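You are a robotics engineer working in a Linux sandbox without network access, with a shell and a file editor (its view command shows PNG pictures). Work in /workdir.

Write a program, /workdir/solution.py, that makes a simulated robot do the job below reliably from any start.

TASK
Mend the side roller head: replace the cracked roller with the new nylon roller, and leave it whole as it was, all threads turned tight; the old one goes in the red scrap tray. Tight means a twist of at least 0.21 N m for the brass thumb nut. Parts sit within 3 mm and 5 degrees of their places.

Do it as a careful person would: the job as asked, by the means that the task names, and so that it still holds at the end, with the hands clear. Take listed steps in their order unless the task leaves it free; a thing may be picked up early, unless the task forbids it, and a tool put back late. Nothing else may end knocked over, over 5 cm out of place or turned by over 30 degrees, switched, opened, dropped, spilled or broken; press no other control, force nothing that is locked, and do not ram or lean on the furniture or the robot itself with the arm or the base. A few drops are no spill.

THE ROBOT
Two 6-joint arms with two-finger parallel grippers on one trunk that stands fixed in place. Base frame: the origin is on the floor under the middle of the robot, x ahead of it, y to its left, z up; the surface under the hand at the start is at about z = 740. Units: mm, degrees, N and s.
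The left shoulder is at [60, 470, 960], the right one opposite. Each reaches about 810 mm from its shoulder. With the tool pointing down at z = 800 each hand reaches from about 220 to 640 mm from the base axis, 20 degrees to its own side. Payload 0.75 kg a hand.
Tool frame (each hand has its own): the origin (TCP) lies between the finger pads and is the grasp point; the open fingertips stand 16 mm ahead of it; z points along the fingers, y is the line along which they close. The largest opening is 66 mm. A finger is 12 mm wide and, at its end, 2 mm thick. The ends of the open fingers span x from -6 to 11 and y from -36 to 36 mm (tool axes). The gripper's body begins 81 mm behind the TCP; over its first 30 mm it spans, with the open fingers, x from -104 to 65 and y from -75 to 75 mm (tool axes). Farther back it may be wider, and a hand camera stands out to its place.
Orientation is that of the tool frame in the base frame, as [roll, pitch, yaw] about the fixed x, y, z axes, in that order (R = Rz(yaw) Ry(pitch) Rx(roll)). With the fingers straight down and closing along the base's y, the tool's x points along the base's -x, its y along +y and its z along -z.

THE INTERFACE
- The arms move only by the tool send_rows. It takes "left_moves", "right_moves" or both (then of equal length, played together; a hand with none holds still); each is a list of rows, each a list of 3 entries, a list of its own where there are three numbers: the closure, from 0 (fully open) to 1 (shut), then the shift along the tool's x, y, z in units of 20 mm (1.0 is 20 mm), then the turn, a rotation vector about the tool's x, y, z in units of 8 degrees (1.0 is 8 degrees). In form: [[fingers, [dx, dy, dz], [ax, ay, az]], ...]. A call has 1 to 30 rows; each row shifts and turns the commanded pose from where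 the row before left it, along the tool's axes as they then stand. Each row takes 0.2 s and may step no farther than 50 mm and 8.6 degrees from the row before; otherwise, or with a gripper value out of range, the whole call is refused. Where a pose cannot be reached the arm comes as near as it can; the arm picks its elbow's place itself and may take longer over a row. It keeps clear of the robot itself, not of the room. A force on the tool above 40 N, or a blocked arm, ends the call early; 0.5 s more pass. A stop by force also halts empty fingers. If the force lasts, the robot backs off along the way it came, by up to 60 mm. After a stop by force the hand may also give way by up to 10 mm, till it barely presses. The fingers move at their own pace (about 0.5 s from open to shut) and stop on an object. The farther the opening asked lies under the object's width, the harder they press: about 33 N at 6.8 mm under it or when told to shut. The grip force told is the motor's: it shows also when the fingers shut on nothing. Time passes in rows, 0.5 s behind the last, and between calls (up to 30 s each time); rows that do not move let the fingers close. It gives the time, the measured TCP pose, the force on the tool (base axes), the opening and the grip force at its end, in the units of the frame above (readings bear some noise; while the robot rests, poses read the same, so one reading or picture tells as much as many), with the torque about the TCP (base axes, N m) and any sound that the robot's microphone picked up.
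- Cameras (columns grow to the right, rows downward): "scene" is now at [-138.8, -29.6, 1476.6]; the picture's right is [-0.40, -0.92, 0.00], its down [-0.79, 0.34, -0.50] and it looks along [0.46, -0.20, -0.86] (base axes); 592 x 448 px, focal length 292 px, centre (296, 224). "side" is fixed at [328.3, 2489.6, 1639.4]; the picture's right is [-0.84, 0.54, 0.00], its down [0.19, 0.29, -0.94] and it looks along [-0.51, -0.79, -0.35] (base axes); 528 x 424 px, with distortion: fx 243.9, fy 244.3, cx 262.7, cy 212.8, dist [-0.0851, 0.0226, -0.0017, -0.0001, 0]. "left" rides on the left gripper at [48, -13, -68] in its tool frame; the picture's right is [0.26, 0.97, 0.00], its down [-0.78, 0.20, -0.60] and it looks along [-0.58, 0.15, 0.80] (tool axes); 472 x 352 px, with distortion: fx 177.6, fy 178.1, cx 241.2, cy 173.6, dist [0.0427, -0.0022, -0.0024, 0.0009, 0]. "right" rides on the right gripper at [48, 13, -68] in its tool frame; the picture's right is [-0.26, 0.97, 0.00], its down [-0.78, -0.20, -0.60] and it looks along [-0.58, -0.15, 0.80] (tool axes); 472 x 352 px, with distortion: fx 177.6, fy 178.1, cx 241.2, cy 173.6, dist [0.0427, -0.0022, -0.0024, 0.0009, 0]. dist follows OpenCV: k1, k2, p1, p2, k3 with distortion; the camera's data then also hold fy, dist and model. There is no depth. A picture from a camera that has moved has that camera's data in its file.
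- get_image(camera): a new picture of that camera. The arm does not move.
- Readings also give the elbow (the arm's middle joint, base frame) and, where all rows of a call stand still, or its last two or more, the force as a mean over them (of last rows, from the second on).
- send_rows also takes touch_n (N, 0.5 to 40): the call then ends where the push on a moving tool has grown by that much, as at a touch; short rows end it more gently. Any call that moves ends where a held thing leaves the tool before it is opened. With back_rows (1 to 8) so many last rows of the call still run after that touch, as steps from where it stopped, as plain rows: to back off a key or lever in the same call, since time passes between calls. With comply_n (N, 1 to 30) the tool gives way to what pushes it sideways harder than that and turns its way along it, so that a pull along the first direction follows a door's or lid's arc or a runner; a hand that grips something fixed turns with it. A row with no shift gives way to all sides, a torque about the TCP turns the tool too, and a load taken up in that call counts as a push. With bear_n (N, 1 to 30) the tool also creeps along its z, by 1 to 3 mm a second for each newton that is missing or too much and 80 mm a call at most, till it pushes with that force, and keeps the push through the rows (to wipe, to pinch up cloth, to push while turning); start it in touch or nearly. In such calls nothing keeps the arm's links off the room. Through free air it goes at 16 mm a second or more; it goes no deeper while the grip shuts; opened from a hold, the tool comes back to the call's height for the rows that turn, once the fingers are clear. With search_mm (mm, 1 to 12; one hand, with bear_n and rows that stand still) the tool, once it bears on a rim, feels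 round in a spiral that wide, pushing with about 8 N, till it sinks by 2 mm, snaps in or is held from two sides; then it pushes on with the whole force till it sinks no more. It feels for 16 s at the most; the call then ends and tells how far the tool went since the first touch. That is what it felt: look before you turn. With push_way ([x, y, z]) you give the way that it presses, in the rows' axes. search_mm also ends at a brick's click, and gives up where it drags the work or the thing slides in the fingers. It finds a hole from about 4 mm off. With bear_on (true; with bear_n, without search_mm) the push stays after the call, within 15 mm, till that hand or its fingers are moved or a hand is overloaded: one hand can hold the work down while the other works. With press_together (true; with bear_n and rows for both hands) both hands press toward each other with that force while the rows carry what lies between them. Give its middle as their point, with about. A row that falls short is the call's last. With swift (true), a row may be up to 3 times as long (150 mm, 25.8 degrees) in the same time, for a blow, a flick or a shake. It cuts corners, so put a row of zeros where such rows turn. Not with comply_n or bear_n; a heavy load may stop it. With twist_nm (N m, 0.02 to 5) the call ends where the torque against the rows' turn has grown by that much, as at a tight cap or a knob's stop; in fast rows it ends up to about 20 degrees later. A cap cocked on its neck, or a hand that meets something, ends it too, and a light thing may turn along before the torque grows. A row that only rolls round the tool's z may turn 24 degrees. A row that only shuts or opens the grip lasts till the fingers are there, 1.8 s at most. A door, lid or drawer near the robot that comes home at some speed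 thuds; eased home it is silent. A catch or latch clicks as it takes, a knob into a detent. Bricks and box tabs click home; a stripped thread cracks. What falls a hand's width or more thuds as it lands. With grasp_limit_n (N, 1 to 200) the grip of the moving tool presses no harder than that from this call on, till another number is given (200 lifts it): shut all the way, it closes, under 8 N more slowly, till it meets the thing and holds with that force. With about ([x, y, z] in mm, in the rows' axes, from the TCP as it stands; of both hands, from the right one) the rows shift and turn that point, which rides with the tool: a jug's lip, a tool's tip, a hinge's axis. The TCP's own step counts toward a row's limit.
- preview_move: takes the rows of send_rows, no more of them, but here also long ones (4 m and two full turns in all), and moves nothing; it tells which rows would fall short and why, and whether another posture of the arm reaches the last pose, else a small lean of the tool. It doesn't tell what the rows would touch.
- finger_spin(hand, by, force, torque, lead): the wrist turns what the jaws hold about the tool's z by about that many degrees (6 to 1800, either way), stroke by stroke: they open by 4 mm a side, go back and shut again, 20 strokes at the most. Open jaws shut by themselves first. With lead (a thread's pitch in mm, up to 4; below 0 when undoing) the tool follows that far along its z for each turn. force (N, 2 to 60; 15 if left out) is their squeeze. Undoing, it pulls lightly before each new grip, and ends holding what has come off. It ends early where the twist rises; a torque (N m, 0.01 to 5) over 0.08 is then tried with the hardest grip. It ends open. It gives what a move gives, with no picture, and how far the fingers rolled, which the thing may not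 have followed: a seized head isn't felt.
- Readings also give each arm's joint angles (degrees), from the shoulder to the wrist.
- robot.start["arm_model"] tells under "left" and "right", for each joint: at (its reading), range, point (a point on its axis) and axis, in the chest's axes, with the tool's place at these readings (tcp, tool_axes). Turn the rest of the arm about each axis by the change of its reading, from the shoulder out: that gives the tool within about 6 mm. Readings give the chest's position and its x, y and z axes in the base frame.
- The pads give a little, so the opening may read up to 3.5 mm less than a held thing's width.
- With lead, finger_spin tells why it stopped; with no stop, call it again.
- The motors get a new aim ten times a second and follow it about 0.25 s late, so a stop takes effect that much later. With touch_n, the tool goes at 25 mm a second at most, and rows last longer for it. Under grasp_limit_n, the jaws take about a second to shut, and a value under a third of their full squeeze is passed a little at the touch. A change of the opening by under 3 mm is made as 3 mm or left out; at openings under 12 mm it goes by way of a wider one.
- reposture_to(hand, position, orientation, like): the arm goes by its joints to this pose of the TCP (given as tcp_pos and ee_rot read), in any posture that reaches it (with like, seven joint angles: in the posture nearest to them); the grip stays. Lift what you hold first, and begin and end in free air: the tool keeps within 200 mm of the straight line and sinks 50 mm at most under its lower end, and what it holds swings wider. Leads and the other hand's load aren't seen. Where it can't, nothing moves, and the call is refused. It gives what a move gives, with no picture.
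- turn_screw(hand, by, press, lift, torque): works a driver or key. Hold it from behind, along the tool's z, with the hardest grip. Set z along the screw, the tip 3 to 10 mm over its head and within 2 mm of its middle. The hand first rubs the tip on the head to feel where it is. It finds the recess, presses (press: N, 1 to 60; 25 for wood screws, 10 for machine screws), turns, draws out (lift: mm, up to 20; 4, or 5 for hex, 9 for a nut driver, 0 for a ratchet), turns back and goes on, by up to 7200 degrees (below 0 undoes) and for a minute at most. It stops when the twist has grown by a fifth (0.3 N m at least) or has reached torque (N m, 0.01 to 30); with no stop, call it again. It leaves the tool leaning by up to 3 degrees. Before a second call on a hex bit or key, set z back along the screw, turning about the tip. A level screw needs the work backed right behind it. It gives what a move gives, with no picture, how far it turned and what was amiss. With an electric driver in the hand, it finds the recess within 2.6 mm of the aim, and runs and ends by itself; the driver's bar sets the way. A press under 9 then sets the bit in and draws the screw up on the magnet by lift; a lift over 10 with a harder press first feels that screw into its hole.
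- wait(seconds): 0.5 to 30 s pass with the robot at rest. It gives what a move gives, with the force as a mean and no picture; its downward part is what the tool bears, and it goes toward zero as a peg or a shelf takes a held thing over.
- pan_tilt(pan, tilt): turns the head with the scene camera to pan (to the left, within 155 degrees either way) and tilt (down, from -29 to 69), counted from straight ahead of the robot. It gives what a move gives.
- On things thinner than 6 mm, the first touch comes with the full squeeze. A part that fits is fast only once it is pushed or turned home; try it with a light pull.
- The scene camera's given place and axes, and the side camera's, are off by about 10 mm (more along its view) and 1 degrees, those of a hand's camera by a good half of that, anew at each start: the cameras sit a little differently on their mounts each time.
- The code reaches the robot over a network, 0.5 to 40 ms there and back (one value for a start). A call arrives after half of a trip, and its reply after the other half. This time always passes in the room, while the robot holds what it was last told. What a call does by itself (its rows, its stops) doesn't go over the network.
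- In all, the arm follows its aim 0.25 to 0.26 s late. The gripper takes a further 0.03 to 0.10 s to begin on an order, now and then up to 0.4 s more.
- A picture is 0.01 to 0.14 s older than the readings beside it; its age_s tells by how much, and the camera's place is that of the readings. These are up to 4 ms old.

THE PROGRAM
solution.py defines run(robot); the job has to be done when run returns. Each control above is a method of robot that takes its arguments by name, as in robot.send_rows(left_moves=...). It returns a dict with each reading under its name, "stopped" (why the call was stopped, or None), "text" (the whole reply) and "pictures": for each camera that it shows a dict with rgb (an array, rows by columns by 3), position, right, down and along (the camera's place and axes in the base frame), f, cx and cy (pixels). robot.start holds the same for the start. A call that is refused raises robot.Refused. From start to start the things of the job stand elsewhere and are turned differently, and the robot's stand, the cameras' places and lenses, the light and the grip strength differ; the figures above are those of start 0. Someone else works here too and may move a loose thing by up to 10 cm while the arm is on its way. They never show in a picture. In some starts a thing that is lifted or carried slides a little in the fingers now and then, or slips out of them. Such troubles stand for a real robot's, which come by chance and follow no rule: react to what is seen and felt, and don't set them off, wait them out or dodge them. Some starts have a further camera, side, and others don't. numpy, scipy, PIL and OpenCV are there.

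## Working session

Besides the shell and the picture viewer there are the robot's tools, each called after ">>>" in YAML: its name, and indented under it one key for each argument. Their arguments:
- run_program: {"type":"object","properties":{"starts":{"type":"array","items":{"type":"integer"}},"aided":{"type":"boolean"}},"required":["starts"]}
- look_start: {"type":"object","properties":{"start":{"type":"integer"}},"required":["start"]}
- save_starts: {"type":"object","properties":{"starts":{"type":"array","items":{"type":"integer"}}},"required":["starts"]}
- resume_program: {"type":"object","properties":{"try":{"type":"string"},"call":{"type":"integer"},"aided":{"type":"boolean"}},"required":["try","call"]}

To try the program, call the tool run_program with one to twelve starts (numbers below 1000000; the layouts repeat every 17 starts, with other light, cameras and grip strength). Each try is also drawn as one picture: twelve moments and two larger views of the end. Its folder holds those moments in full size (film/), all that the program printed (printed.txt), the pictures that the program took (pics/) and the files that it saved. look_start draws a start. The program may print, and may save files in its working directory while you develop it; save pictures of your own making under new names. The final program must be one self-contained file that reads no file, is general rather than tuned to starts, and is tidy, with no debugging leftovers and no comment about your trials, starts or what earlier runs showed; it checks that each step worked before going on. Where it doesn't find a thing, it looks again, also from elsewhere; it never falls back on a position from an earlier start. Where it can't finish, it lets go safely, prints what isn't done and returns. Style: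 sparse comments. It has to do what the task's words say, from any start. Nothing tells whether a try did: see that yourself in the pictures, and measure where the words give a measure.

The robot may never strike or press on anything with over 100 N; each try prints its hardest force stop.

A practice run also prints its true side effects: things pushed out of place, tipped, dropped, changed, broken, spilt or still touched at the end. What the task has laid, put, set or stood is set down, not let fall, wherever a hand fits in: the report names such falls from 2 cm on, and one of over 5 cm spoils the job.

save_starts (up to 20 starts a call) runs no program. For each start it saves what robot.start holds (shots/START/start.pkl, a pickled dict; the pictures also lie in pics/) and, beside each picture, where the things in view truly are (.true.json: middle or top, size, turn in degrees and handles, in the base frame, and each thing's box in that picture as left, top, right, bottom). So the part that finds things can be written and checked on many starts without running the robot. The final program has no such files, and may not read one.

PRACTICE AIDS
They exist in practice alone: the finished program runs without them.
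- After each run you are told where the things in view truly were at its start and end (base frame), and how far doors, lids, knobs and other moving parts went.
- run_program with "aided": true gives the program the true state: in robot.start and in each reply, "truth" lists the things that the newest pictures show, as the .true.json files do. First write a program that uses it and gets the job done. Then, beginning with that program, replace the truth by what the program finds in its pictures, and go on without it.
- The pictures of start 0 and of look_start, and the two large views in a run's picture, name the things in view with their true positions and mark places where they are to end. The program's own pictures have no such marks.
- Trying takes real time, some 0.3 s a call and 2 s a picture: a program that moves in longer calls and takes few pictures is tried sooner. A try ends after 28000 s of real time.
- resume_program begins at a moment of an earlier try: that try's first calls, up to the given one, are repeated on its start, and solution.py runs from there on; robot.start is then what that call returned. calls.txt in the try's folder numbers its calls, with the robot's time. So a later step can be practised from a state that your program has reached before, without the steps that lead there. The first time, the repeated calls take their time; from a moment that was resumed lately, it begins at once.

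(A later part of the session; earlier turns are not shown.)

View /workdir/runs/085_start177/film.png

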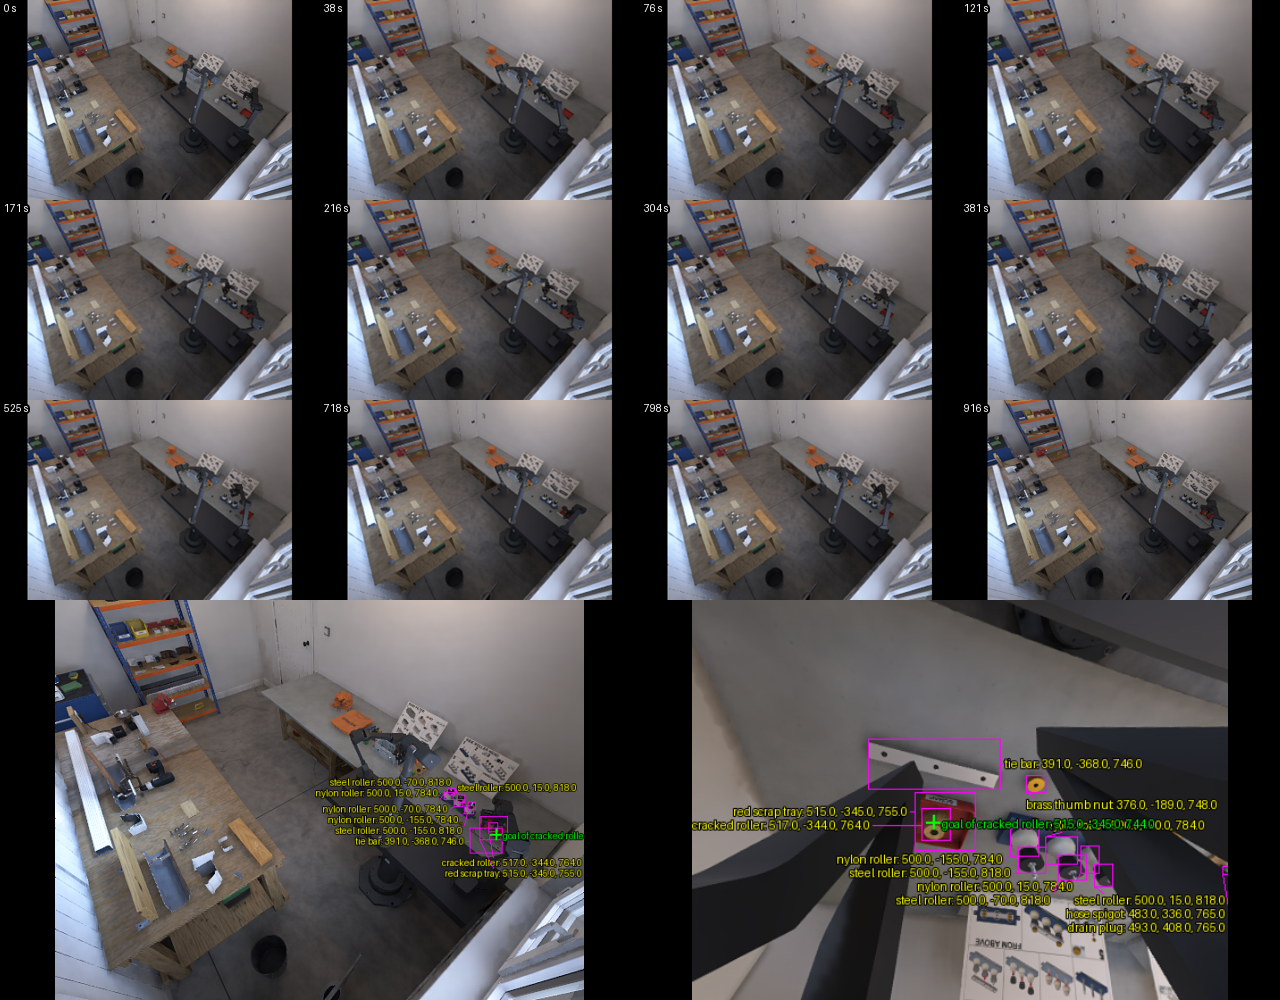

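```bash
cd /workdir; cat src/d_job.py
```

```text
# ---------------------------------------------------------------- parts

PITCH = 1.25
THREAD_TOP = 112.
TIGHT, FIRM = .29, .38
OVER_HEAD, OVER_BENCH = 134., 50.
LEANS, ROLLS = range(-39, 46, 6), range(-12, 13, 6)
HEAD = Box((-28, -113, 0), (28, 113, 121))
FOOT = Box((-42, -150, 0), (42, 150, 16))
LEAFLET = Box((0, -400, 0), (200, 400, 300))
BACK = 115.
PLATFORM = Box((-300, -700, 50), (190, 700, 92))
TRAY_WALLS = ([Box((x, -70, 0), (x + 3, 70, 30)) for x in (-60, 57)]
              + [Box((-60, y, 0), (60, y + 3, 30)) for y in (-70, 67)])
AIMS = [(-170, -350), (-170, -150), (-160, 50), (-160, 230), (-100, 400), (20, -420), (40, -200), (50, 0), (50, 200)]


def brass(r, g, b):
    return (r > 1.9 * b) & (g > 1.45 * b) & (g > .58 * r) & (r > 1.1 * g)


def red(r, g, b):
    return (r > 1.9 * g) & (r > 1.9 * b) & (g < 1.4 * b)


def golden(r, g, b):
    return (g > 1.4 * b) & (r < 1.8 * g)


def yellowed(r, g, b):
    return (g > 1.15 * b) & (r < 1.6 * g)


def grey(r, g, b):
    return (r < 1.3 * b) & (b < 1.3 * r)


def dark(r, g, b):
    return (r < 1.3 * b) & (b < 1.65 * r) & (g < 1.15)


def white(r, g, b):
    return grey(r, g, b) & (g > 1.08)


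def gripper(width):
    """Points on the hull of the fingers, between them, on the gripper's body and the camera, in the tool frame."""
    fingers = [(x, side * min(width / 2 + 2 + .43 * back, 75), 16 - back) for back in range(0, 100, 12)
               for side in (-1, 1) for x in (-2 - .37 * back, 3, 8 + .2 * back)]
    gape = [(3, y, 16) for y in np.linspace(-width / 2, width / 2, 9)]
    body = np.mgrid[-104:66:13, -75:76:15, -111:-80:30].reshape(3, -1).T
    camera = np.mgrid[35:66:15, -36:37:12, -55:-54].reshape(3, -1).T
    return np.vstack([fingers, gape, body, camera])


class Part:
    """A part with its seat, the top of its post and its present pose.

    Standing, it is gripped with the fingertips `tips` above its foot, where it is `width` wide. Fallen over, it
    is gripped at the height `belt` and tilts by one of `sides`. `looks` tests its colour against the bench's."""

    def __init__(self, name, shape, seat, rim, looks, tips, width, belt, sides):
        self.name, self.shape, self.seat, self.rim, self.looks = name, shape, seat, rim, looks
        self.tips, self.width, self.belt, self.sides = tips, width, belt, sides
        self.pose, self.on_head, self.misses = seat, True, []
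        self.opening = min(2 * shape.hi[1] + 20, 66)

    def grasp(self, lean):
        return shift(z=self.tips + 6) @ pointing(lean) @ shift(z=-10)

    def hold_for(self, pose, along, yaw, lean):
        """The tool's pose for shoving the part."""
        x, y, z = middle(self.shape, pose @ shift(along))
        return shift(x, y, max(z - 3, 11)) @ yawed(yaw) @ pointing(lean) @ shift(z=-10)

    def hull(self):
        return np.vstack([circle(self.shape.hi[0], height)[0][::3] for height in (0, self.shape.hi[2])])

    def worth_a_look(self, poses):
        """The first few poses, but for those where the part has been looked for in vain twice."""
        return [pose for pose in poses if sum(apart(pose, miss) < 20 for miss in self.misses) < 2][:3]

    def ways_to_lie(self):
        on_side = [yawed(yaw) @ lying(self.shape, side) for side in self.sides for yaw in range(0, 360, 30)]
        return [shift(), lying(self.shape, 180)] + on_side

    def ways_to_lean(self):
        """Attitudes against an edge of the head's base."""
        return [yawed(yaw) @ lying(self.shape, angle) for angle in (26, 154) for yaw in range(0, 360, 90)]

    def settled(self, pose):
        """The pose split into an upright frame on the ground and the nearest attitude in which the part rests."""
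        angle = min((0, *self.sides, 180), key=lambda angle: abs(angle - tilt(pose)))
        attitude = lying(self.shape, angle)
        centre = middle(self.shape, pose) - middle(self.shape, attitude)
        return shift(*centre) @ yawed(bearing(pose[:, 2 if angle in self.sides else 0])), attitude

    def floor(self, pose):
        return self.settled(pose)[0][2, 3]

    def props(self, pose):
        """Points of which one has to be held up if the part is to stay above the bench."""
        return self.settled(pose)[0][None, :3, 3]

    def axis(self, pose):
        """The level direction across which the jaws have to close; None if any will do."""
        return bearing(pose[:, 2]) if 30 < tilt(pose) < 150 else None

    def on_edge(self, pose):
        return False

    def least_tilt(self, held):
        """The tilt nearest to upright at which the part can be set down from this grip and will not fall back."""
        angle = np.clip(lean_in(held), LEANS[0], LEANS[-1]) - lean_in(held)
        if abs(angle) < 28:
            return angle
        return np.sign(angle) * (max(abs(angle), *self.sides) if abs(angle) < 108 else 180)


class Bar(Part):
    """A long part that is gripped across its width."""

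    def hull(self):
        x, y, z = self.shape.hi
        return np.array([(a, b, c) for a in np.linspace(-x, x, 12) for b in (-y, y) for c in (0, z)])

    def settled(self, pose):
        return shift(*middle(self.shape, pose - shift())) @ yawed(self.axis(pose)), shift()

    def props(self, pose):
        hull = apply(pose, self.hull())
        return hull[hull[:, 2] > hull[:, 2].mean() - 25]

    def axis(self, pose):
        return bearing(pose[:, 0])

    def on_edge(self, pose):
        return abs(pose[2, 1]) > .25


def thumb_nut(name, y):
    return Part(name, NUT, shift(0, y, 105), POSTS[y], golden, tips=4, width=29, belt=10.5, sides=(35, 90))


def tie_bar():
    seat = shift(z=93) @ yawed(-90)
    return Bar('tie bar', BAR, seat, max(POSTS.values()), grey, tips=4, width=28, belt=10, sides=(180,))


def steel_roller(y):
    return Part('steel roller', STEEL, shift(0, y, 64), POSTS[y], dark, tips=8, width=45.5, belt=22, sides=(77,))


def nylon_roller(y):
    return Part('nylon roller', NYLON, shift(0, y, 24), POSTS[y], white, tips=27, width=42, belt=7, sides=(107,))


class Strokes:
    """Turns a nut stroke by stroke, with the fingertips at a steady height over the tie bar.

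    A nearly upright hand just rolls. One that has to lean swings about the post, in short strokes.
    Angles count clockwise from the middle of a stroke."""

    def __init__(self, arm, nut):
        self.arm, self.nut = arm, nut
        pose = arm.facing(nut.seat[:3, 3] + (9 - nut.tips) * UP)
        lean = arm.lean_for(nut, pose, pose[2, 3] + 5)
        self.rolls = lean <= 6
        self.grasp = pose @ nut.grasp(lean if self.rolls else arm.lean_for(nut, pose @ yawed(45), pose[2, 3] + 5))
        self.axis, self.half = (self.grasp[:3, 2], 160) if self.rolls else (-UP, 45)

    def pose(self, angle):
        return turn_about(apply(self.grasp, [0, 0, 10]), self.axis * angle) @ self.grasp

    def angle(self):
        return gap(self.grasp, self.arm.pose())[3:] @ self.axis

    def swing(self, start, end, pace=24, press=0., arch=0., **options):
        """Set the fingers, then turn the hand between two angles. True if stopped early."""
        if self.rolls:
            n = int(abs(end - start) / pace) + 1
            return self.arm.rows([STILL] + [np.array([0, 0, press, 0, 0, end - start]) / n] * n, **options)
        poses = [shift(z=arch * np.sin(np.pi * t ** .7) - press * t) @ self.pose(start + (end - start) * t)
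                 for t in np.linspace(0, 1, int(abs(end - start) / 7.5) + 2)]
        return self.arm.follow(poses[1:], origin=poses[0], first=[STILL], **options)

    def swing_open(self, angle):
        """A leaning hand sags as the arm draws in, so it goes back in an arch."""
        self.arm.closure, start = 1 - 42 / 66, self.angle()
        if self.swing(start, angle, arch=abs(angle - start) / 13, twist_nm=.2):
            raise Failed(f'the fingers have caught on something beside the {self.nut.name}')
        self.centre(angle)

    def centre(self, angle):
        for allowed in (2, 4, 4):
            miss = self.arm.miss(self.pose(angle)) * [1, 1, 1, 0]
            if np.linalg.norm(miss) > allowed:
                self.arm.trim(.6 * miss)

    def stroke(self, start, end, **options):
        """Go back to the start with open fingers and turn the nut to the end. True if stopped early."""
        arm, nut = self.arm, self.nut
        self.swing_open(start)
        arm.closure = 1 - 18 / 66
        if self.swing(start, end, **options):
            arm.grip(42)
            self.centre(self.angle())
            return True
        if not arm.holds(nut):
            raise Failed(f'the fingers find no hold on the {nut.name}')
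        height = np.clip(nut.pose[2, 3] + (start - end) / 360 * PITCH, nut.seat[2, 3], THREAD_TOP)
        nut.pose = shift(z=height - nut.seat[2, 3]) @ nut.seat
        return False

    def undo(self, turns):
        """Ends in the middle of a stroke, with the nut gripped."""
        for _ in range(int(np.ceil((360 * turns - self.half) / (2 * self.half)))):
            self.stroke(self.half, -self.half)
        self.stroke(self.half, 0)

    def run_down(self):
        """Turn the nut until it binds: the first turn with a light push, the last ones slowly."""
        for turned in range(0, 9 * 360, 2 * self.half):
            pace = 24 if self.nut.pose[2, 3] > self.nut.seat[2, 3] + 2.5 else 8
            if self.stroke(-self.half, self.half, pace=pace, press=2 * (turned < 360), twist_nm=.15):
                return

    def tighten(self):
        """Turn on in small steps until the nut is firm, and let go. Gives the twist that it has taken."""
        self.stroke(-30, -22)
        felt = [0]
        while len(felt) < 15 and felt[-1] < FIRM:
            self.arm.rows([np.r_[0, 0, 0, -4 * self.arm.pose()[2, :3]], STILL])
            felt.append(self.arm.twist_felt())
        self.swing_open(0)
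        return max(felt)


# ---------------------------------------------------------------- the job

class Job:
    def __init__(self, robot):
        self.robot = robot
        self.arms = self.left, self.right = Arm(robot, 'left'), Arm(robot, 'right')
        self.nuts = [thumb_nut('right thumb nut', min(POSTS)), thumb_nut('left thumb nut', max(POSTS))]
        self.bar = tie_bar()
        self.steels, self.nylons = [steel_roller(y) for y in POSTS], [nylon_roller(y) for y in POSTS]
        self.parts = self.nylons + self.steels + [self.bar] + self.nuts
        self.tray = self.active = None

    # ---- seeing

    def head_bodies(self, but=None):
        return [(BASE, shift())] + AXLES + [(p.shape, p.pose) for p in self.parts if p.on_head and p is not but]

    def platform(self, arm):
        return PLATFORM, inv(arm.head) @ shift(z=BENCH_Z)

    def loose_parts(self, arm, but=None):
        return [p for p in self.parts if not p.on_head and p not in (but, arm.load)]

    def loose_bodies(self, arm, but=None):
        return [(p.shape, p.pose) for p in self.loose_parts(arm, but)] + [self.platform(arm)]

    def covers(self, arm, T, part=None):
        """What may hide the part, or else the head, in a picture that has the head at pose T."""
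        bodies = self.loose_bodies(arm, part) + (self.head_bodies(part) if part else [])
        held = [(arm.load.shape, inv(arm.mount) @ arm.held)] if arm.load else []
        return held + [(shape, T @ pose) for shape, pose in bodies]

    def share_hidden(self, arm, tool, part, pose):
        T = inv(tool @ arm.mount)
        return covered(apply(T @ pose, part.hull()), self.covers(arm, T, part)).mean()

    def observe(self, arm):
        """Take a picture; measure the held part and correct the arm's model from what shows of the head."""
        view = arm.look()
        if arm.load:
            self.measure_load(arm, view)
        T, A = arm.expect(view)
        for slide, cov in ((0, arm.cov), (14, arm.cov + PLAY)):
            fit = Fit(view, T, A @ cov @ A.T, self.head_bodies(), self.covers(arm, T), slide)
            view.anchored = bool(fit.quality > .6 and fit.count > (120 if slide else 60) and fit.surprise < 7)
            if view.anchored:
                arm.cov = cov
                arm.learn(fit.x, fit.cov, A)
                break
        view.T = inv(arm.camera(view))
        return view

    def look_for(self, arm, part):
        """Take a picture, follow other parts that have been nudged, and blank out the edges of all else."""
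        view = self.observe(arm)
        for other in self.loose_parts(arm, part) * view.anchored:
            evidence, pose = self.fit_part(arm, view, other, other.pose, 18)
            if evidence > 200 and apart(pose, other.pose) > 5:
                other.pose = pose
        view.hide_edges(outline(view, view.T, self.head_bodies(part) + self.loose_bodies(arm, part))[1])
        return view

    def measure_load(self, arm, view):
        """Look for the held part where it was, then where it may have slid or tipped to."""
        yaw = .5 if arm.load.shape is BAR else .01
        slid = [twist([0, 0, z, roll, 0, 0]) @ arm.held for z in (0, 10) for roll in (0, -25, 25)]
        for guesses, slide, cov in (([arm.held], 0, spread(1.5, 1, 1.5, 2, 4, yaw)),
                                    (slid, 24, spread(5, 2, 5, 6, 10, yaw))):
            fit = max((Fit(view, inv(arm.mount) @ guess, cov, [(arm.load.shape, shift())], slide=slide)
                       for guess in guesses), key=lambda fit: fit.quality)
            if fit.quality > .55:
                arm.held = arm.mount @ fit.T
                return

    def calibrate(self, arm):
        """Measure where the hand camera really sits."""
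        for x, y, enough in ((380, 250, .8), (330, 330, .7), (420, 200, .6)):
            self.travel(arm, arm.vantage([x, y * np.sign(arm.shoulder()[1]), 0], 260, 10))
            views = []
            for width in (18, 66):
                arm.grip(width)
                views.append(arm.look())
            arm.mount, quality = find_mount(views, arm.given)
            if quality > enough:
                return
        raise Failed(f'the {arm.side} camera does not make out its fingers')

    def find_head(self, arm, aims):
        """Look for two brass nuts at the right distance with the head's outline under them."""
        for aim in aims:
            self.travel(arm, arm.vantage([*aim, 60], 280, 28))
            view = arm.look()
            T, eye = inv(arm.camera(view)), arm.camera(view)[:3, 3]
            nuts = [view.on_plane(T, blob.mean(0), 118) for blob in view.blobs(brass, 25)[:8]]
            for p, q in combinations(nuts, 2):
                row = (q - p) * np.sign(q[1] - p[1])
                if not 130 < np.linalg.norm(row) < 220:
                    continue
                centre = eye + ((p + q) / 2 - eye) * 170 / np.linalg.norm(row)
                fit = Fit(view, T @ shift(*centre) @ yawed(bearing(row) - 90), spread(5, 5, 8, 3, 3, 3),
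                          [(shape, shift(z=-118) @ pose) for shape, pose in self.head_bodies()],
                          reaches=(8, 6, 4, 3, 2, 2))
< truncated lines 344-705 >
...camera has lost sight of the head')
        arm.go(arm.above(grasp, 20), step=8, lead=1)
        if not arm.glide(grasp):
            raise Failed(f'something is in the way of the {part.name}')

    def draw_off(self, arm, part):
        """Lift the held part straight up off its post."""
        pose = upright(arm.pose() @ arm.held)
        clear = shift(*(part.seat - pose)[:2, 3], part.rim + 14 - pose[2, 3]) @ pose @ inv(arm.held)
        for _ in range(4):
            arm.go(clear, step=6)
            if (arm.pose() @ arm.held)[2, 3] > part.rim + 6:
                self.observe(arm)
                return
        self.let_go(arm, part.seat, True)
        raise Failed(f'the {part.name} does not come off its post')

    def take_off(self, arm, part):
        band = shift(z=part.tips + 10)
        pose = self.turned(arm, part, part.pose @ band) @ inv(band)
        lean = arm.lean_for(part, pose, part.rim + 20)
        for _ in range(3):
            self.reach_for(arm, part, pose @ part.grasp(lean))
            if self.clasp(arm, part):
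                return self.draw_off(arm, part)
        raise Failed(f'the fingers find no hold on the {part.name}')

    def close_in(self, arm, part, plan, back):
        """Bring the open fingers around a loose part, from so far back. The plan gives the grasp for its pose.

        False if the part is not where it was seen, or if something is in the way."""
        before = part.pose
        self.travel(arm, shift(*back) @ plan(before))
        arm.grip(part.opening)
        if self.share_hidden(arm, arm.pose(), part, before) > .6:
            self.observe(arm)
        elif not self.spot(arm, part, before, self.fit_part):
            part.misses.append(before)
            self.spot(arm, part, before, self.fit_any_way)
            return False
        if apart(before, part.pose) > 12:
            return False
        grasp = plan(part.pose)
        arm.go(shift(*back / 2) @ grasp, step=8, lead=1)
        arm.go(grasp, step=5, lead=1, touch_n=12)
        return arm.miss(grasp)[2] > -5

    def pick_up(self, arm, part, grip):
        """True if the loose part comes up in the fingers."""
        if not (self.close_in(arm, part, lambda pose: self.grasp_for(arm, part, pose, grip), 40 * UP)
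                and self.clasp(arm, part)):
            return False
        pose = arm.pose() @ arm.held
        for _ in range(3):
            arm.go(shift(z=30) @ (upright(pose) if part.shape is BAR else pose) @ inv(arm.held), step=10)
            if (arm.pose() @ arm.held)[2, 3] > pose[2, 3] + 10:
                self.observe(arm)
                return True
        self.let_go(arm, pose)
        return False

    def shove(self, part):
        """Slide a part along the bench to where there is most room. A bar that stands on edge is pushed over."""
        arm, hold = self.any_hold(part)
        back = -55 * part.hold_for(part.pose, *hold)[:3, 2]

        def room_after(way):
            hull, floor = apply(part.pose, part.hull()), part.floor(part.pose)
            return sum(min(self.ease(arm, part, part.pose, shift(*way * far) @ arm.pose()),
                           self.room(arm, hull + way * far, part, floor)) for far in (15, 30, 45, 60))

        def slide(ways, far):
            before = arm.pose()
            arm.go(shift(*far * max(ways, key=room_after)) @ before, step=6, lead=1, touch_n=15)
            part.pose = shift(*(arm.pose() - before)[:2, 3]) @ part.pose

        if self.close_in(arm, part, lambda pose: part.hold_for(pose, *hold), back):
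            width = arm.grip(0)
            slide(circle(1, 0)[0], 60)
            arm.grip(part.opening)
            if part.shape is BAR and width < 20:
                self.rise(arm, 21 - (arm.pose() @ arm.tip())[2, 3])
                slide([arm.pose()[:3, 1], -arm.pose()[:3, 1]], 45)
        arm.go(shift(*back) @ arm.pose(), step=10)

    def lower(self, arm, pose, within=2.):
        """Lower the held part toward the pose until it bears on something; give its height over the pose."""
        height = (arm.pose() @ arm.held)[2, 3] - pose[2, 3]
        for _ in range(6):
            touched = arm.go(shift(z=-8) @ pose @ inv(arm.held), step=4, lead=0, touch_n=4)
            before, height = height, (arm.pose() @ arm.held)[2, 3] - pose[2, 3]
            if touched and height < within or before - height < 1:
                break
        return height

    def set_down(self, arm, place, ground=None, slack=9):
        """Stand the held part at the place. False if the ground there has another colour or lies higher."""
        self.travel(arm, shift(z=45) @ place @ inv(arm.held))
        view = self.observe(arm)
        if ground and ground(*self.colours_around(arm, view, place).T).mean() < .85:
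            return False
        arm.go(shift(z=6 + slack) @ place @ inv(arm.held), step=10)
        if self.lower(arm, place, 4) > slack:
            self.rise(arm, 30)
            return False
        self.let_go(arm, arm.pose() @ arm.held)
        self.rise(arm, 45)
        return True

    def put_aside(self, arm, users=()):
        """A part that touches down early at one place after another hangs lower in the fingers than thought."""
        part = arm.load
        for place in self.free_places(arm, part, users):
            if all(apart(place, other) >= 50 for other in arm.tried):
                arm.tried.append(place)
                if self.set_down(arm, place, slack=1 + 8 * len(arm.tried)):
                    return
        raise Failed(f'there is no room on the bench for the {part.name}')

    def slip_on(self, arm, part, rest):
        """Put the held part over its post and lower it to the height where it rests."""
        seat, enough = self.turned(arm, part, part.seat), max(2, (part.rim - rest) / 10)
        rim, bottom = shift(z=part.rim - seat[2, 3]) @ seat, shift(z=rest - seat[2, 3]) @ seat
        aside = shift(y=-2 * arm.mount[1, 3] * (part.shape is BAR))
        for _ in range(4):
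            self.travel(arm, arm.within_reach(shift(z=45) @ rim @ inv(arm.held) @ aside))
            self.observe(arm)
            arm.go(arm.above(rim @ inv(arm.held), 26), step=10)
            if not self.observe(arm).anchored:
                continue
            arm.glide(rim @ inv(arm.held), 4)
            height = self.lower(arm, bottom)
            for _ in range(3):
                if height < enough:
                    break
                arm.rows([STILL] * 5, bear_n=5, search_mm=3, push_way=(-arm.pose()[2, :3]).tolist())
                before, height = height, self.lower(arm, bottom)
                if before - height < 2 or apart(arm.pose() @ arm.held, seat) > 8:
                    break
            if height < enough and apart(arm.pose() @ arm.held, seat) < 8:
                return
            self.draw_off(arm, part)
        raise Failed(f'the {part.name} does not go onto its post')

    def reach_for_nut(self, arm, nut):
        """The hand stops a little high, as it settles once the wrist turns."""
        strokes = Strokes(arm, nut)
        self.reach_for(arm, nut, shift(z=4) @ strokes.grasp)
        return strokes

    def unscrew(self, arm, nut):
        """Ends with the nut gripped and lifted to the tip of its post."""
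        strokes = self.reach_for_nut(arm, nut)
        for turns in (max(THREAD_TOP - nut.pose[2, 3], 0) / PITCH + .7, 1, 1, 2, 2):
            strokes.undo(turns)
            before = arm.pose()
            arm.go(shift(z=13) @ before, step=5, touch_n=10)
            if arm.pose()[2, 3] > before[2, 3] + 2:
                return arm.take_on(nut, inv(before) @ nut.pose)
        raise Failed(f'the {nut.name} does not come off')

    def screw_down(self, arm, nut):
        """True if the nut has taken the twist."""
        strokes = self.reach_for_nut(arm, nut)
        strokes.run_down()
        felt = strokes.tighten()
        self.rise(arm, 45)
        return felt > TIGHT

    # ---- the steps

    def make_handy(self, arm, part, least=0):
        """Find a loose part, and move it or tip it until it stands where this hand can take it. Gives that grip."""
        for _ in range(8):
            self.locate(arm, part)
            grip = self.plain_grip(arm, part, part.pose, least)
            if grip:
                return grip
            neighbour = self.crowding(arm, part)
            helper, grip = self.any_grip(part, arm) or (None, None)
            if neighbour:
                self.lay_ready(neighbour)
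            elif helper is None:
                self.shove(part)
            elif self.pick_up(helper, part, grip):
                self.put_aside(helper, [arm])
        raise Failed(f'the {part.name} does not come to stand within reach')

    def take(self, arm, part, least=0):
        if part.on_head:
            return self.unscrew(arm, part) if part.shape is NUT else self.take_off(arm, part)
        if not any(self.pick_up(arm, part, self.make_handy(arm, part, least)) for _ in range(5)):
            raise Failed(f'the fingers find no hold on the {part.name}')

    def lay_ready(self, part):
        """Get the part off the head and onto a free place where the hand that is to fit it can take it."""
        arm = self.nearer(part, part.seat)
        if not part.on_head:
            self.make_handy(arm, part)
            if self.room(arm, apply(part.pose, part.hull()), part) > 20 and not self.in_tray(part):
                return
        self.take(arm, part)
        self.put_aside(arm, [arm])

    def in_tray(self, part):
        return (abs(middle(part.shape, inv(self.tray) @ part.pose)) < (50, 60, 40)).all()

    def scrap(self, part):
        arm = self.nearer(part, part.seat)
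        if not part.on_head:
            self.locate(arm, part)
            if self.in_tray(part):
                return
        self.find_tray(arm)
        self.take(arm, part)
        if not self.set_down(arm, arm.facing(self.tray[:3, 3] + 4 * UP), red):
            raise Failed('the scrap tray is not free below the hand')
        self.locate(arm, part)
        if not self.in_tray(part):
            raise Failed(f'the {part.name} is not in the scrap tray')

    def fit_on(self, part):
        arm = self.nearer(part, part.seat)
        rest = THREAD_TOP if part.shape is NUT else part.seat[2, 3]
        if not part.on_head or part.pose[2, 3] > rest + 2.5 or tilt(part.pose) > 5:
            self.take(arm, part, arm.lean_for(part, self.turned(arm, part, part.seat), part.rim + 26))
            self.slip_on(arm, part, rest)
            self.let_go(arm, shift(z=rest - part.seat[2, 3]) @ part.seat, True)
            self.rise(arm, part.rim + 45 - rest - part.tips)
        tight = part.shape is not NUT or self.screw_down(arm, part)
        if not self.check_post(arm, part):
            if part.shape is NUT and part.on_head and tight:
                self.unscrew(arm, part)
            raise Failed(f'the {part.name} does not sit on its seat')
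        if not tight:
            raise Failed(f'the {part.name} is not tight')

    def survey(self):
        self.calibrate(self.left)
        self.calibrate(self.right)
        view = self.find_head(self.right, [(470, -80), (470, -200), (450, 50), (380, -120), (560, -120), (470, -320)])
        post = self.find_cracked(view)
        self.old, self.new, self.steel = self.nylons[post], nylon_roller(list(POSTS)[post]), self.steels[post]
        self.old.name, self.old.looks = 'cracked roller', yellowed
        self.new.name, self.new.on_head, self.new.pose = 'new nylon roller', False, shift(-100, 200)
        self.find_tray(self.right)
        self.left.head = self.right.head
        self.find_head(self.left, [(0, 0), (0, -70), (-50, 40), (50, -20)])
        self.parts.append(self.new)

    def steps(self):
        right_nut, left_nut = self.nuts
        return [('lay the new roller ready', self.lay_ready, self.new),
                ('take off the left thumb nut', self.lay_ready, left_nut),
                ('take off the right thumb nut', self.lay_ready, right_nut),
                ('take off the tie bar', self.lay_ready, self.bar),
                ('take off the steel roller', self.lay_ready, self.steel),
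                ('put the cracked roller in the scrap tray', self.scrap, self.old),
                ('fit the new roller', self.fit_on, self.new),
                ('refit the steel roller', self.fit_on, self.steel),
                ('refit the tie bar', self.fit_on, self.bar),
                ('refit and tighten the right thumb nut', self.fit_on, right_nut),
                ('refit and tighten the left thumb nut', self.fit_on, left_nut)]

    # ---- troubles

    def free_hand(self):
        """Set down what the working hand still holds, or note where it lost it, and bring the hand clear.

        Low on a post the fingers may have shut on the post itself, so there they do not pull."""
        arm = self.active
        if arm is None:
            return
        part, arm.load = arm.load, None
        arm.rows([STILL] * 3)
        if part:
            pose = arm.pose() @ arm.held
            if arm.pinches():
                arm.load, arm.pinch = part, arm.width
                if apart(pose, part.seat) > 12 or pose[2, 3] > part.rim:
                    return self.put_aside(arm)
                self.lower(arm, shift(z=part.seat[2, 3] - pose[2, 3]) @ pose)
            arm.load, part.pose = None, shift(z=-pose[2, 3]) @ upright(pose)
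        arm.grip(arm.width + 10)
        self.rise(arm, max(OVER_HEAD + 10 - (arm.pose() @ arm.tip())[2, 3], 5))
        arm.grip(66)

    def attempt(self, step, *parts):
        """Do a step. After a failure, look whether its part is on its post and try again."""
        trouble = None
        for _ in range(8):
            try:
                if trouble:
                    print(f'Trying again because {trouble}.')
                    self.free_hand()
                    for part in parts:
                        part.misses = []
                        if part is not self.new or not self.old.on_head:
                            self.check_post(self.nearer(part, part.seat), part)
                return step(*parts)
            except (Failed, self.robot.Refused) as failure:
                trouble = failure
        raise trouble

    def withdraw(self):
        self.free_hand()
        if self.active:
            self.park(self.active)


def run(robot):
    job, steps = Job(robot), None
    try:
        job.attempt(job.survey)
        steps = job.steps()
        while steps:
            job.attempt(*steps[0][1:])
            steps.pop(0)
        print('The roller is replaced and the head is whole again.')
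    except (Failed, robot.Refused) as trouble:
        left = '; '.join(step[0] for step in steps) if steps else 'the whole job'
        print(f'Stopped because {trouble}. Not done: {left}.')
    try:
        job.attempt(job.withdraw)
    except (Failed, robot.Refused) as trouble:
        print(f'The hands are not clear because {trouble}.')
```

```bash
cd /workdir; sed -n 344,530p src/d_job.py
```

```text
                    arm.anchor(view, fit.T @ shift(z=-118))
                    self.travel(arm, arm.vantage([0, 0, 60], 200, 25))
                    view = self.observe(arm)
                    if view.anchored:
                        return view
                    raise Failed(f'the {arm.side} camera has lost sight of the head')
        raise Failed('the roller head is not to be seen')

    def find_cracked(self, view):
        """The post whose nylon roller has yellowed."""
        yellow = []
        for roller in self.nylons:
            uv = outline(view, view.T @ roller.seat, [(NYLON, shift())], self.covers(self.right, view.T, roller))[1]
            r, g, b = np.median(view.colours((uv + uv.mean(0)) / 2), 0) if len(uv) > 10 else np.ones(3)
            yellow.append((r + g) / (2 * b))
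        if max(yellow) < 1.2 * np.median(yellow):
            raise Failed('none of the rollers looks cracked')
        return int(np.argmax(yellow))

    def find_tray(self, arm):
        aims = [(0, -230), (0, -380), (-130, -300), (0, 230), (-180, 0)]
        aims = aims if self.tray is None else [self.tray[:2, 3]] + aims
        for _ in range(8):
            self.travel(arm, arm.vantage([*aims.pop(0), 0], 230, 20))
            view = self.observe(arm)
            for blob in view.blobs(red, 400)[:2]:
                centre, sides, angle = cv2.minAreaRect(view.on_plane(view.T, blob, 22)[:, :2].astype(np.float32))
                if 105 < min(sides) < 150 and 125 < max(sides) < 175:
                    self.tray = shift(*centre) @ yawed(angle + 90 * (sides[0] > sides[1]))
                    return
                if 50 < min(sides) and max(sides) < 200 and np.hypot(*centre) < 500:
                    aims.insert(0, np.array(centre) + 25 * unit(centre - arm.shoulder()[:2]))
            if not aims:
                break
        raise Failed('the scrap tray is not to be seen')

    def colours_around(self, arm, view, place):
        points = apply(view.T @ place, np.vstack([circle(r, 0)[0] for r in (15, 30, 45)]))
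        uv = view.pixels(points)
        return view.colours(uv[view.shows(uv) & ~covered(points, self.covers(arm, view.T))]) + 5

    def fit_part(self, arm, view, part, guess, slide):
        """How strongly the loose part shows near the guess, and its pose there.

        Toward the leaflet and the other things on the bench, the fit has to be better; it may be worse for a part
        that is dark or has fallen over. The bar counts for more with each hole that shows, and for less on edge,
        where its thin side fits any single line."""
        ground, covers = part.settled(guess)[0], self.covers(arm, view.T, part)
        rocks = (12 if part.on_edge(guess) else .3, 8) if part.shape is BAR else (2, 2)
        cov = spread(5, 5, 5, *rocks, .01 if part.axis(guess) is None else 8)
        bodies = [(part.shape, inv(ground) @ guess)]
        fit = Fit(view, view.T @ ground, cov, bodies, covers, slide)
        faint = tilt(guess) > 45 or part.looks is dark
        least = .68 if guess[0, 3] > BACK or guess[1, 3] > 350 else .45 if faint else .6
        if (fit.quality < least or fit.count < (.25 if part.shape is BAR else .4) * len(silhouette(fit.T, bodies))
                or part.looks(*tints(view, fit.uv).T).mean() < .3):
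            return 0, guess
        pose = inv(view.T) @ fit.T @ inv(ground) @ guess
        holes = view.holes_seen(view.T @ pose, covers) if part.shape is BAR else []
        ground, attitude = part.settled(pose)
        if abs(tilt(attitude) - tilt(pose)) < 4:
            pose = ground @ attitude
        if sum(holes) < len(holes) / 2 or not self.may_lie(arm, part, pose):
            return 0, guess
        return fit.evidence * (1 + sum(holes)) / (2 if part.on_edge(guess) else 1), pose

    def may_lie(self, arm, part, pose):
        """Whether the part would rest on something there, within the work area and not inside another thing."""
        others = [(BASE, shift())] + [(p.shape, p.pose) for p in self.parts if p is not part]
        free = clearance([middle(part.shape, pose)], others) > min(part.shape.hi[1:] * (.6, .3))
        rests = part.floor(pose) < 14 or pose[0, 3] < 80 and self.room(arm, part.props(pose), part) < 14
        return free and rests and apply(pose, part.hull())[:, 2].min() > -14 and (pose[:2, 3] < (260, 460)).all()

    def fit_any_way(self, arm, view, part, guess, slide):
        """As fit_part, but the part may turn out to lie in another way than guessed, or at another depth.

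        On its side it looks much alike at several headings, so there the one last seen is favoured."""
        if part.shape is BAR:
            others = [(pose, 0) for pose in self.bar_poses(arm, view) if apart(pose, guess) < 130]
        else:
            point, others = middle(part.shape, guess), []
            ray, ways = point - inv(view.T)[:3, 3], part.ways_to_lie()
            if BASE.distance(point[None])[0] < part.shape.hi[0] + 5:
                ways += [shift(z=BASE.hi[2]) @ way for way in ways] + part.ways_to_lean()
            else:
                ways = [shift(z=part.floor(guess)) @ way for way in ways]
            for way in ways:
                to_point = point - middle(part.shape, way)
                others.append((shift(*to_point - ray * to_point[2] / ray[2]) @ way, slide))
        evidence, pose = self.fit_part(arm, view, part, guess, slide)
        fits = [(evidence * (1.2 if guess is part.pose and tilt(guess) > 45 else 1), pose)]
        return max(fits + [self.fit_part(arm, view, part, *start) for start in others], key=lambda fit: fit[0])

    def spot(self, arm, part, guess, fit):
        """Take a picture from close by. True if the part shows near the guess."""
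        evidence, pose = fit(arm, self.look_for(arm, part), part, guess, 18)
        if evidence > 200:
            part.pose = pose
        return evidence > 200

    def bar_poses(self, arm, view):
        """Poses for the bar that lay its holes on dark specks: flat, on edge, leaning or on top of the head."""
        slopes = [(14 + 1.3 * abs(rise), rise) for rise in range(-60, 61, 12)]
        covers = self.covers(arm, view.T, self.bar)
        for height, rise in slopes + list(product((105, 120), (-24, -12, 0, 12, 24))):
            a, b = (view.on_plane(view.T, view.specks, z) for z in (height, height + rise))
            for i, j in np.argwhere((abs(np.linalg.norm(a[:, None] - b, axis=2) - 85) < 5) & (a[:, :1] < 200)):
                x = unit(b[j] - a[i])
                x *= np.copysign(1, x @ self.bar.pose[:3, 0])
                y = unit(np.cross(UP, x))
                for roll in range(-90, 91, 30) if height < 20 else (0,):
                    pose = frame(np.c_[x, y, np.cross(x, y)] @ rot([roll, 0, 0]), a[i]) @ shift(z=-12)
                    if view.holes_seen(view.T @ pose, covers).sum() > 1 and self.may_lie(arm, self.bar, pose):
                        yield pose

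    def sightings(self, arm, part):
        """Take a picture from afar. Gives the poses where the part seems to lie, on the bench or on the head."""
        view = self.look_for(arm, part)
        if part.shape is BAR:
            fits = [self.fit_part(arm, view, part, pose, 0) for pose in self.bar_poses(arm, view)]
        else:
            places = [shift(x, y) for x in range(-300, 251, 50) for y in range(-600, 451, 50)]
            places += [shift(0, y, z) for y in range(-100, 101, 50) for z in (64, 105)]
            nodes = [place @ way for place in places for way in part.ways_to_lie() if apart(place, inv(view.T)) < 380]
            guesses = sweep(view, view.T, part.shape, view.patches(part.looks), nodes, self.covers(arm, view.T, part))
            fits = [self.fit_any_way(arm, view, part, guess, 6) for guess in guesses]
        return distinct(part.shape, [fit for fit in fits if fit[0] > 200])

    def viewpoint(self, arm, part, pose):
        """A hand, this one if it can, and its pose for a close, slanting and open view of the part."""
        point, near = middle(part.shape, pose), 140 if part.shape is BAR else 85
        ways = product(self.arms, (near, near + 50, near + 120), (20, 10, 0, -20, -35), range(-120, 121, 20))
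        ways = sorted(ways, key=lambda way: 60 * (way[0] is not arm) + way[1] / 2 - way[2] + abs(way[3]) / 3)
        for hand, far, lean, yaw in ways:
            tool = hand.facing(point) @ yawed(yaw) @ pointing(lean) @ shift(z=-far)
            if (hand.stretch(tool) > 300 and self.room(hand, apply(tool, gripper(66))) > 20 and hand.suits(tool)
                    and self.share_hidden(hand, tool, part, pose) < .3):
                return hand, tool
        return arm, arm.vantage(point, 250, 3)

    def locate(self, arm, part):
        """Look closely at the loose part's last place, then all around, and closely at whatever may be it."""
        last, guesses = part.pose[:2, 3], part.worth_a_look([part.pose])
        aims = sorted(AIMS, key=lambda aim: np.hypot(*aim - last + (100, 0)))
        aims.insert(0, last + 50 * unit(arm.shoulder()[:2] - last))
        while guesses or aims:
            if guesses:
                hand, tool = self.viewpoint(arm, part, guesses[0])
                self.travel(hand, tool)
                if self.spot(hand, part, guesses[0], self.fit_any_way):
                    return
                part.misses.append(guesses.pop(0))
            else:
                point = np.r_[aims.pop(0), 0]
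                hand = arm if arm.stretch(arm.facing(point) @ pointing(20)) < SPAN else self.nearer(part, shift(*point))
                self.travel(hand, hand.vantage(point, 270, 3))
                guesses = part.worth_a_look(self.sightings(hand, part))
        raise Failed(f'the {part.name} is not to be seen')

    def pose_on_post(self, arm, view, part):
        """The part's pose if it shows on its post, straight or cocked; else None.

        Seen from the side, a nut fits any straight line behind it, so it has to show its colour too."""
        straight = [shift(z=z) @ part.seat for z in np.arange(0, part.rim - part.seat[2, 3], 6)]
        cocked = [pose @ frame(rot(v)) for pose in straight[-4:] for v in 15 * circle(1, 0)[0][::4]]
        for guesses, play, lean in ((straight, .7, 1), (cocked * (part.shape is not BAR), 2, 6)):
            cov = spread(play, play, 3, lean, lean, .5 if part.shape is BAR else .01)
            fits = [Fit(view, view.T @ guess, cov, [(part.shape, shift())], self.covers(arm, view.T, part))
                    for guess in guesses]
            for fit in sorted(fits, key=lambda fit: -fit.quality)[:1]:
                if (fit.quality > .55 and apart(inv(view.T) @ fit.T, part.seat) < 2 + 2 * play
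                        and (part.shape is not NUT or golden(*tints(view, fit.uv).T).mean() > .4)):
                    return inv(view.T) @ fit.T

    def check_post(self, arm, part):
        """Look whether the part is on its post. True if it sits right down on its seat."""
        for distance, lean in ((110, 35), (150, 45)):
            self.travel(arm, arm.vantage(part.seat[:3, 3] * [1, 1, 0] + 100 * UP, distance, lean))
            pose = self.pose_on_post(arm, self.observe(arm), part)
            if pose is not None:
                seated = pose[2, 3] < part.seat[2, 3] + 2.5 and tilt(pose) < 5
                part.pose, part.on_head = part.seat if seated else pose, True
                return seated
        part.on_head = False
        return False

    # ---- planning
```

```bash
cd /workdir; sed -n 530,708p src/d_job.py
```

```text
    # ---- planning

    def room(self, arm, points, but=None, floor=-np.inf):
        """The least distance from the points to the things around, but for what makes up the floor under them.

        The leaflet leans back behind all the parts."""
        back = max(BACK, *(p.pose[0, 3] + 30 for p in self.parts))
        things = [(FOOT, shift()), (LEAFLET, frame(rot([0, 27, 0]), (back, 0, 0))), self.platform(arm)]
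        things += [(Box((-8, -8, 0), (8, 8, top)), shift(0, y)) for y, top in POSTS.items()]
        things += [(p.shape, p.pose) for p in self.parts if p is not but] + [(wall, self.tray) for wall in TRAY_WALLS]
        return clearance(np.maximum(points, (-np.inf, -np.inf, floor + 12)), things)

    def turned(self, arm, part, pose):
        """An upright pose of the part, turned toward the arm as far as the part's symmetry allows."""
        ahead = arm.facing(pose[:3, 3])
        return ahead @ yawed(wrapped(bearing(pose[:, 0]) - bearing(ahead[:, 0]), 180) if part.shape is BAR else 0)

    def nearer(self, part, pose):
        return min(self.arms, key=lambda arm: arm.stretch(self.turned(arm, part, pose) @ part.grasp(0)))

    def ease(self, arm, part, pose, grasp):
        """The room that the open hand has at a grasp; none if the arm is ill placed for it."""
        room = self.room(arm, apply(grasp, gripper(part.opening)), part, part.floor(pose))
        return room if room and arm.suits(shift(z=20) @ grasp) else 0

    def grips(self, arm, part, pose, leans, rolls=(0,)):
        """The hand's yaws, leans and rolls that can lift a loose part; none under the platform or on edge.

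        The bar is always taken from the same end, so that it goes back the way round that it was."""
        if part.on_edge(pose) or apply(arm.head @ pose, part.hull())[:, 0].min() < PLATFORM.hi[0] + 5:
            return []
        axis, ahead = part.axis(pose), bearing(arm.shoulder() - pose[:3, 3])
        if axis is None:
            return list(product(range(-125, 126, 25), leans, [0]))
        turns = (0,) if part.shape is BAR else (0, 180)
        return list(product([wrapped(axis - ahead + turn) for turn in turns], leans, rolls))

    def grasp_for(self, arm, part, pose, grip):
        """The tool's pose for that grip, with the fingertips clear of the ground."""
        yaw, lean, roll = grip
        point = apply(pose, [0, 0, part.tips + 6 if tilt(pose) < 30 else part.belt])
        yaw += bearing(arm.shoulder() - point)
        if part.axis(pose) is not None:
            yaw += wrapped(part.axis(pose) - yaw, 180)
        grasp = shift(*point) @ yawed(yaw) @ frame(rot([roll, 0, 0])) @ pointing(lean) @ shift(z=-10)
        tips = apply(grasp, list(product((-2, 8), (-part.opening / 2, part.opening / 2), [16])))
        return shift(z=max(part.floor(pose) + 1 - tips[:, 2].min(), 0)) @ grasp

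    def grip_ease(self, arm, part, pose, grip):
        return self.ease(arm, part, pose, self.grasp_for(arm, part, pose, grip))

    def tilt_after(self, arm, part, pose, grip):
        return abs(part.least_tilt(inv(self.grasp_for(arm, part, pose, grip)) @ pose))

    def plain_grip(self, arm, part, pose, least=0):
        """A grip with which this hand can go on to fit the part; None if it has to be moved or stood up first."""
        grips = sorted(self.grips(arm, part, pose, range(least, least + 17, 2)), key=lambda g: g[1] + abs(g[0]) / 5)
        return next((grip for margin in (12, 6) for grip in grips
                     if tilt(pose) < 6 and self.grip_ease(arm, part, pose, grip) > margin), None)

    def any_grip(self, part, user):
        """The hand and grip that bring the loose part nearest to upright; None if it cannot be lifted.

        There is little room to pass the bar on, so its user had better take it."""
        pose, detour = part.pose, 60 * (part.shape is BAR)
        choices = [(arm, grip) for arm in self.arms for grip in self.grips(arm, part, pose, LEANS, ROLLS)]
        choices.sort(key=lambda c: 2 * self.tilt_after(c[0], part, pose, c[1]) + np.abs(c[1]) @ (.2, 1, 4)
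                     + detour * (c[0] is not user))
        return next(((arm, grip) for margin in (10, 5) for arm, grip in choices
                     if self.grip_ease(arm, part, pose, grip) > margin), None)

    def any_hold(self, part):
        """A hand and a way to get its fingers around the part, if only askew or off its middle."""
        turns = range(0, 360, 180 if part.shape is BAR else 30)
        alongs = range(-90, 91, 30) if part.shape is BAR else (0,)
        holds = product(alongs, [(part.axis(part.pose) or 0) + turn for turn in turns], LEANS)
        holds = sorted(holds, key=lambda hold: abs(hold[0]) / 3 + abs(hold[2]))
        for margin in (10, 5, 1):
            for hold, arm in product(holds, self.arms):
                grasp = part.hold_for(part.pose, *hold)
                if self.ease(arm, part, part.pose, grasp) > margin and arm.suits(grasp @ shift(z=-55)):
                    return arm, hold
        raise Failed(f'the {part.name} lies where no hand can take it')

    def crowding(self, arm, part):
        """Another loose part that stands close by this one and is easy to take away; else None."""
        hull = apply(part.pose, part.hull())
        return next((other for other in self.loose_parts(arm, part)
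                     if clearance(hull, [(other.shape, other.pose)]) < 15 and not self.in_tray(other)
                     and self.plain_grip(self.nearer(other, other.seat), other, other.pose)), None)

    def serves(self, part, place, users):
        """Whether the work can go on from that place: the users take the part there, or a hand tips it further."""
        ground, attitude = part.settled(place)
        pose = ground @ attitude
        if tilt(pose) < 1:
            return all(user.lean_for(part, self.turned(user, part, pose), 100) <= 5
                       and self.plain_grip(user, part, pose) for user in users)
        return any(self.tilt_after(arm, part, pose, grip) < tilt(pose) - 45
                   and self.grip_ease(arm, part, pose, grip) > 16
                   for arm in self.arms for grip in self.grips(arm, part, pose, LEANS))

    def free_places(self, arm, part, users):
        """Poses on the bench for the held part, roomy ones first. The far right is kept for the bar.

        Where none serves, any will do that lies toward the users, or at last the one that the part came from."""
        attitude = lying(part.shape, part.least_tilt(arm.held))
        yaws, right = ((0,), -300) if part.shape is BAR else (range(-100, 101, 25), -120)
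        for first, around, margin, anywhere in ((right, 45, 18, False), (-360, 22, 8, False), (-360, 22, 8, True)):
            near = shift(-110, right if (users[0] if users and anywhere else arm) is self.right else 200)
            grid = [(shift(x, y), yaw) for x in range(-215, -79, 15) for y in range(first, 301, 20) for yaw in yaws]
            for spot, yaw in sorted(grid, key=lambda entry: apart(entry[0], near) + abs(entry[1]) / 3):
                place = self.turned(arm, part, spot @ yawed(90)) @ yawed(yaw) @ attitude
                if (self.room(arm, apply(place, part.hull()), part) > around
                        and self.ease(arm, part, place, place @ inv(arm.held)) > margin
                        and (anywhere or self.serves(part, place, users))):
                    yield place
        if apart(part.pose, part.seat) > 12:
            yield arm.taken_at @ arm.held

    # ---- moving

    def park(self, arm):
        side = np.sign(arm.shoulder()[1])
        self.travel(arm, arm.facing(apply(inv(arm.head), [260, 350 * side, BENCH_Z + 260])) @ pointing(0))
        self.active = None

    def travel(self, arm, goal):
        """Go up, across and down to the goal.

        A load is carried low where nothing tall is near. The long bar leaves the head, and comes to it, crosswise."""
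        if self.active not in (None, arm):
            self.park(self.active)
        self.active = arm
        hull = np.vstack([gripper(arm.width)] + ([apply(arm.held, arm.load.hull())] if arm.load else []))
        route, path = [arm.pose(), goal], []
        front, rear = sorted(route, key=lambda pose: pose[0, 3])
        if arm.load is self.bar and rear[0, 3] > -70 > front[0, 3]:
            route.insert(1, shift(y=(rear - front)[1, 3]) @ front)
        for pose in (pose for leg in zip(route, route[1:]) for pose in arm.between(*leg, 24)):
            points = apply(pose, hull)
            tall = (HEAD.distance(points * [1, 1, 0]) < 40) | (apply(arm.head, points)[:, 0] < PLATFORM.hi[0] + 10)
            rise = (np.where(tall | (not arm.load), OVER_HEAD, OVER_BENCH) - points[:, 2]).max()
            if arm.load and not path and rise > 0:
                path.append(shift(z=min(rise, 16)) @ pose)
            path.append(arm.within_reach(shift(z=rise) @ pose) if rise > 0 else pose)
        if arm.go(*path, goal):
            raise Failed(f'the {arm.side} arm has met something on its way')

    def clasp(self, arm, part):
        """Shut the fingers on the part. False if they do not hold it."""
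        arm.grip(0)
        if arm.holds(part):
            arm.take_on(part, inv(arm.pose()) @ part.pose)
        else:
            arm.grip(part.opening)
        return arm.load is part

    def let_go(self, arm, pose, on_head=False):
        part, arm.load = arm.load, None
        part.pose, part.on_head = pose, on_head
        arm.grip(part.opening)

    def rise(self, arm, height):
        arm.go(arm.within_reach(shift(z=height) @ arm.pose()), step=12)

    def reach_for(self, arm, part, grasp):
        """Bring the open fingers down around a part on the head."""
        over = max(part.rim, part.pose[2, 3] + part.shape.hi[2]) - apply(grasp, [0, 0, 16])[2]
        self.travel(arm, arm.within_reach(shift(z=over + 50) @ grasp))
        arm.grip(part.opening)
        self.observe(arm)
        arm.go(shift(z=max(over + 12, 24)) @ grasp, step=12)
        if not self.observe(arm).anchored:
            raise Failed(f'the {arm.side} camera has lost sight of the head')
        arm.go(arm.above(grasp, 20), step=8, lead=1)
        if not arm.glide(grasp):
            raise Failed(f'something is in the way of the {part.name}')
```

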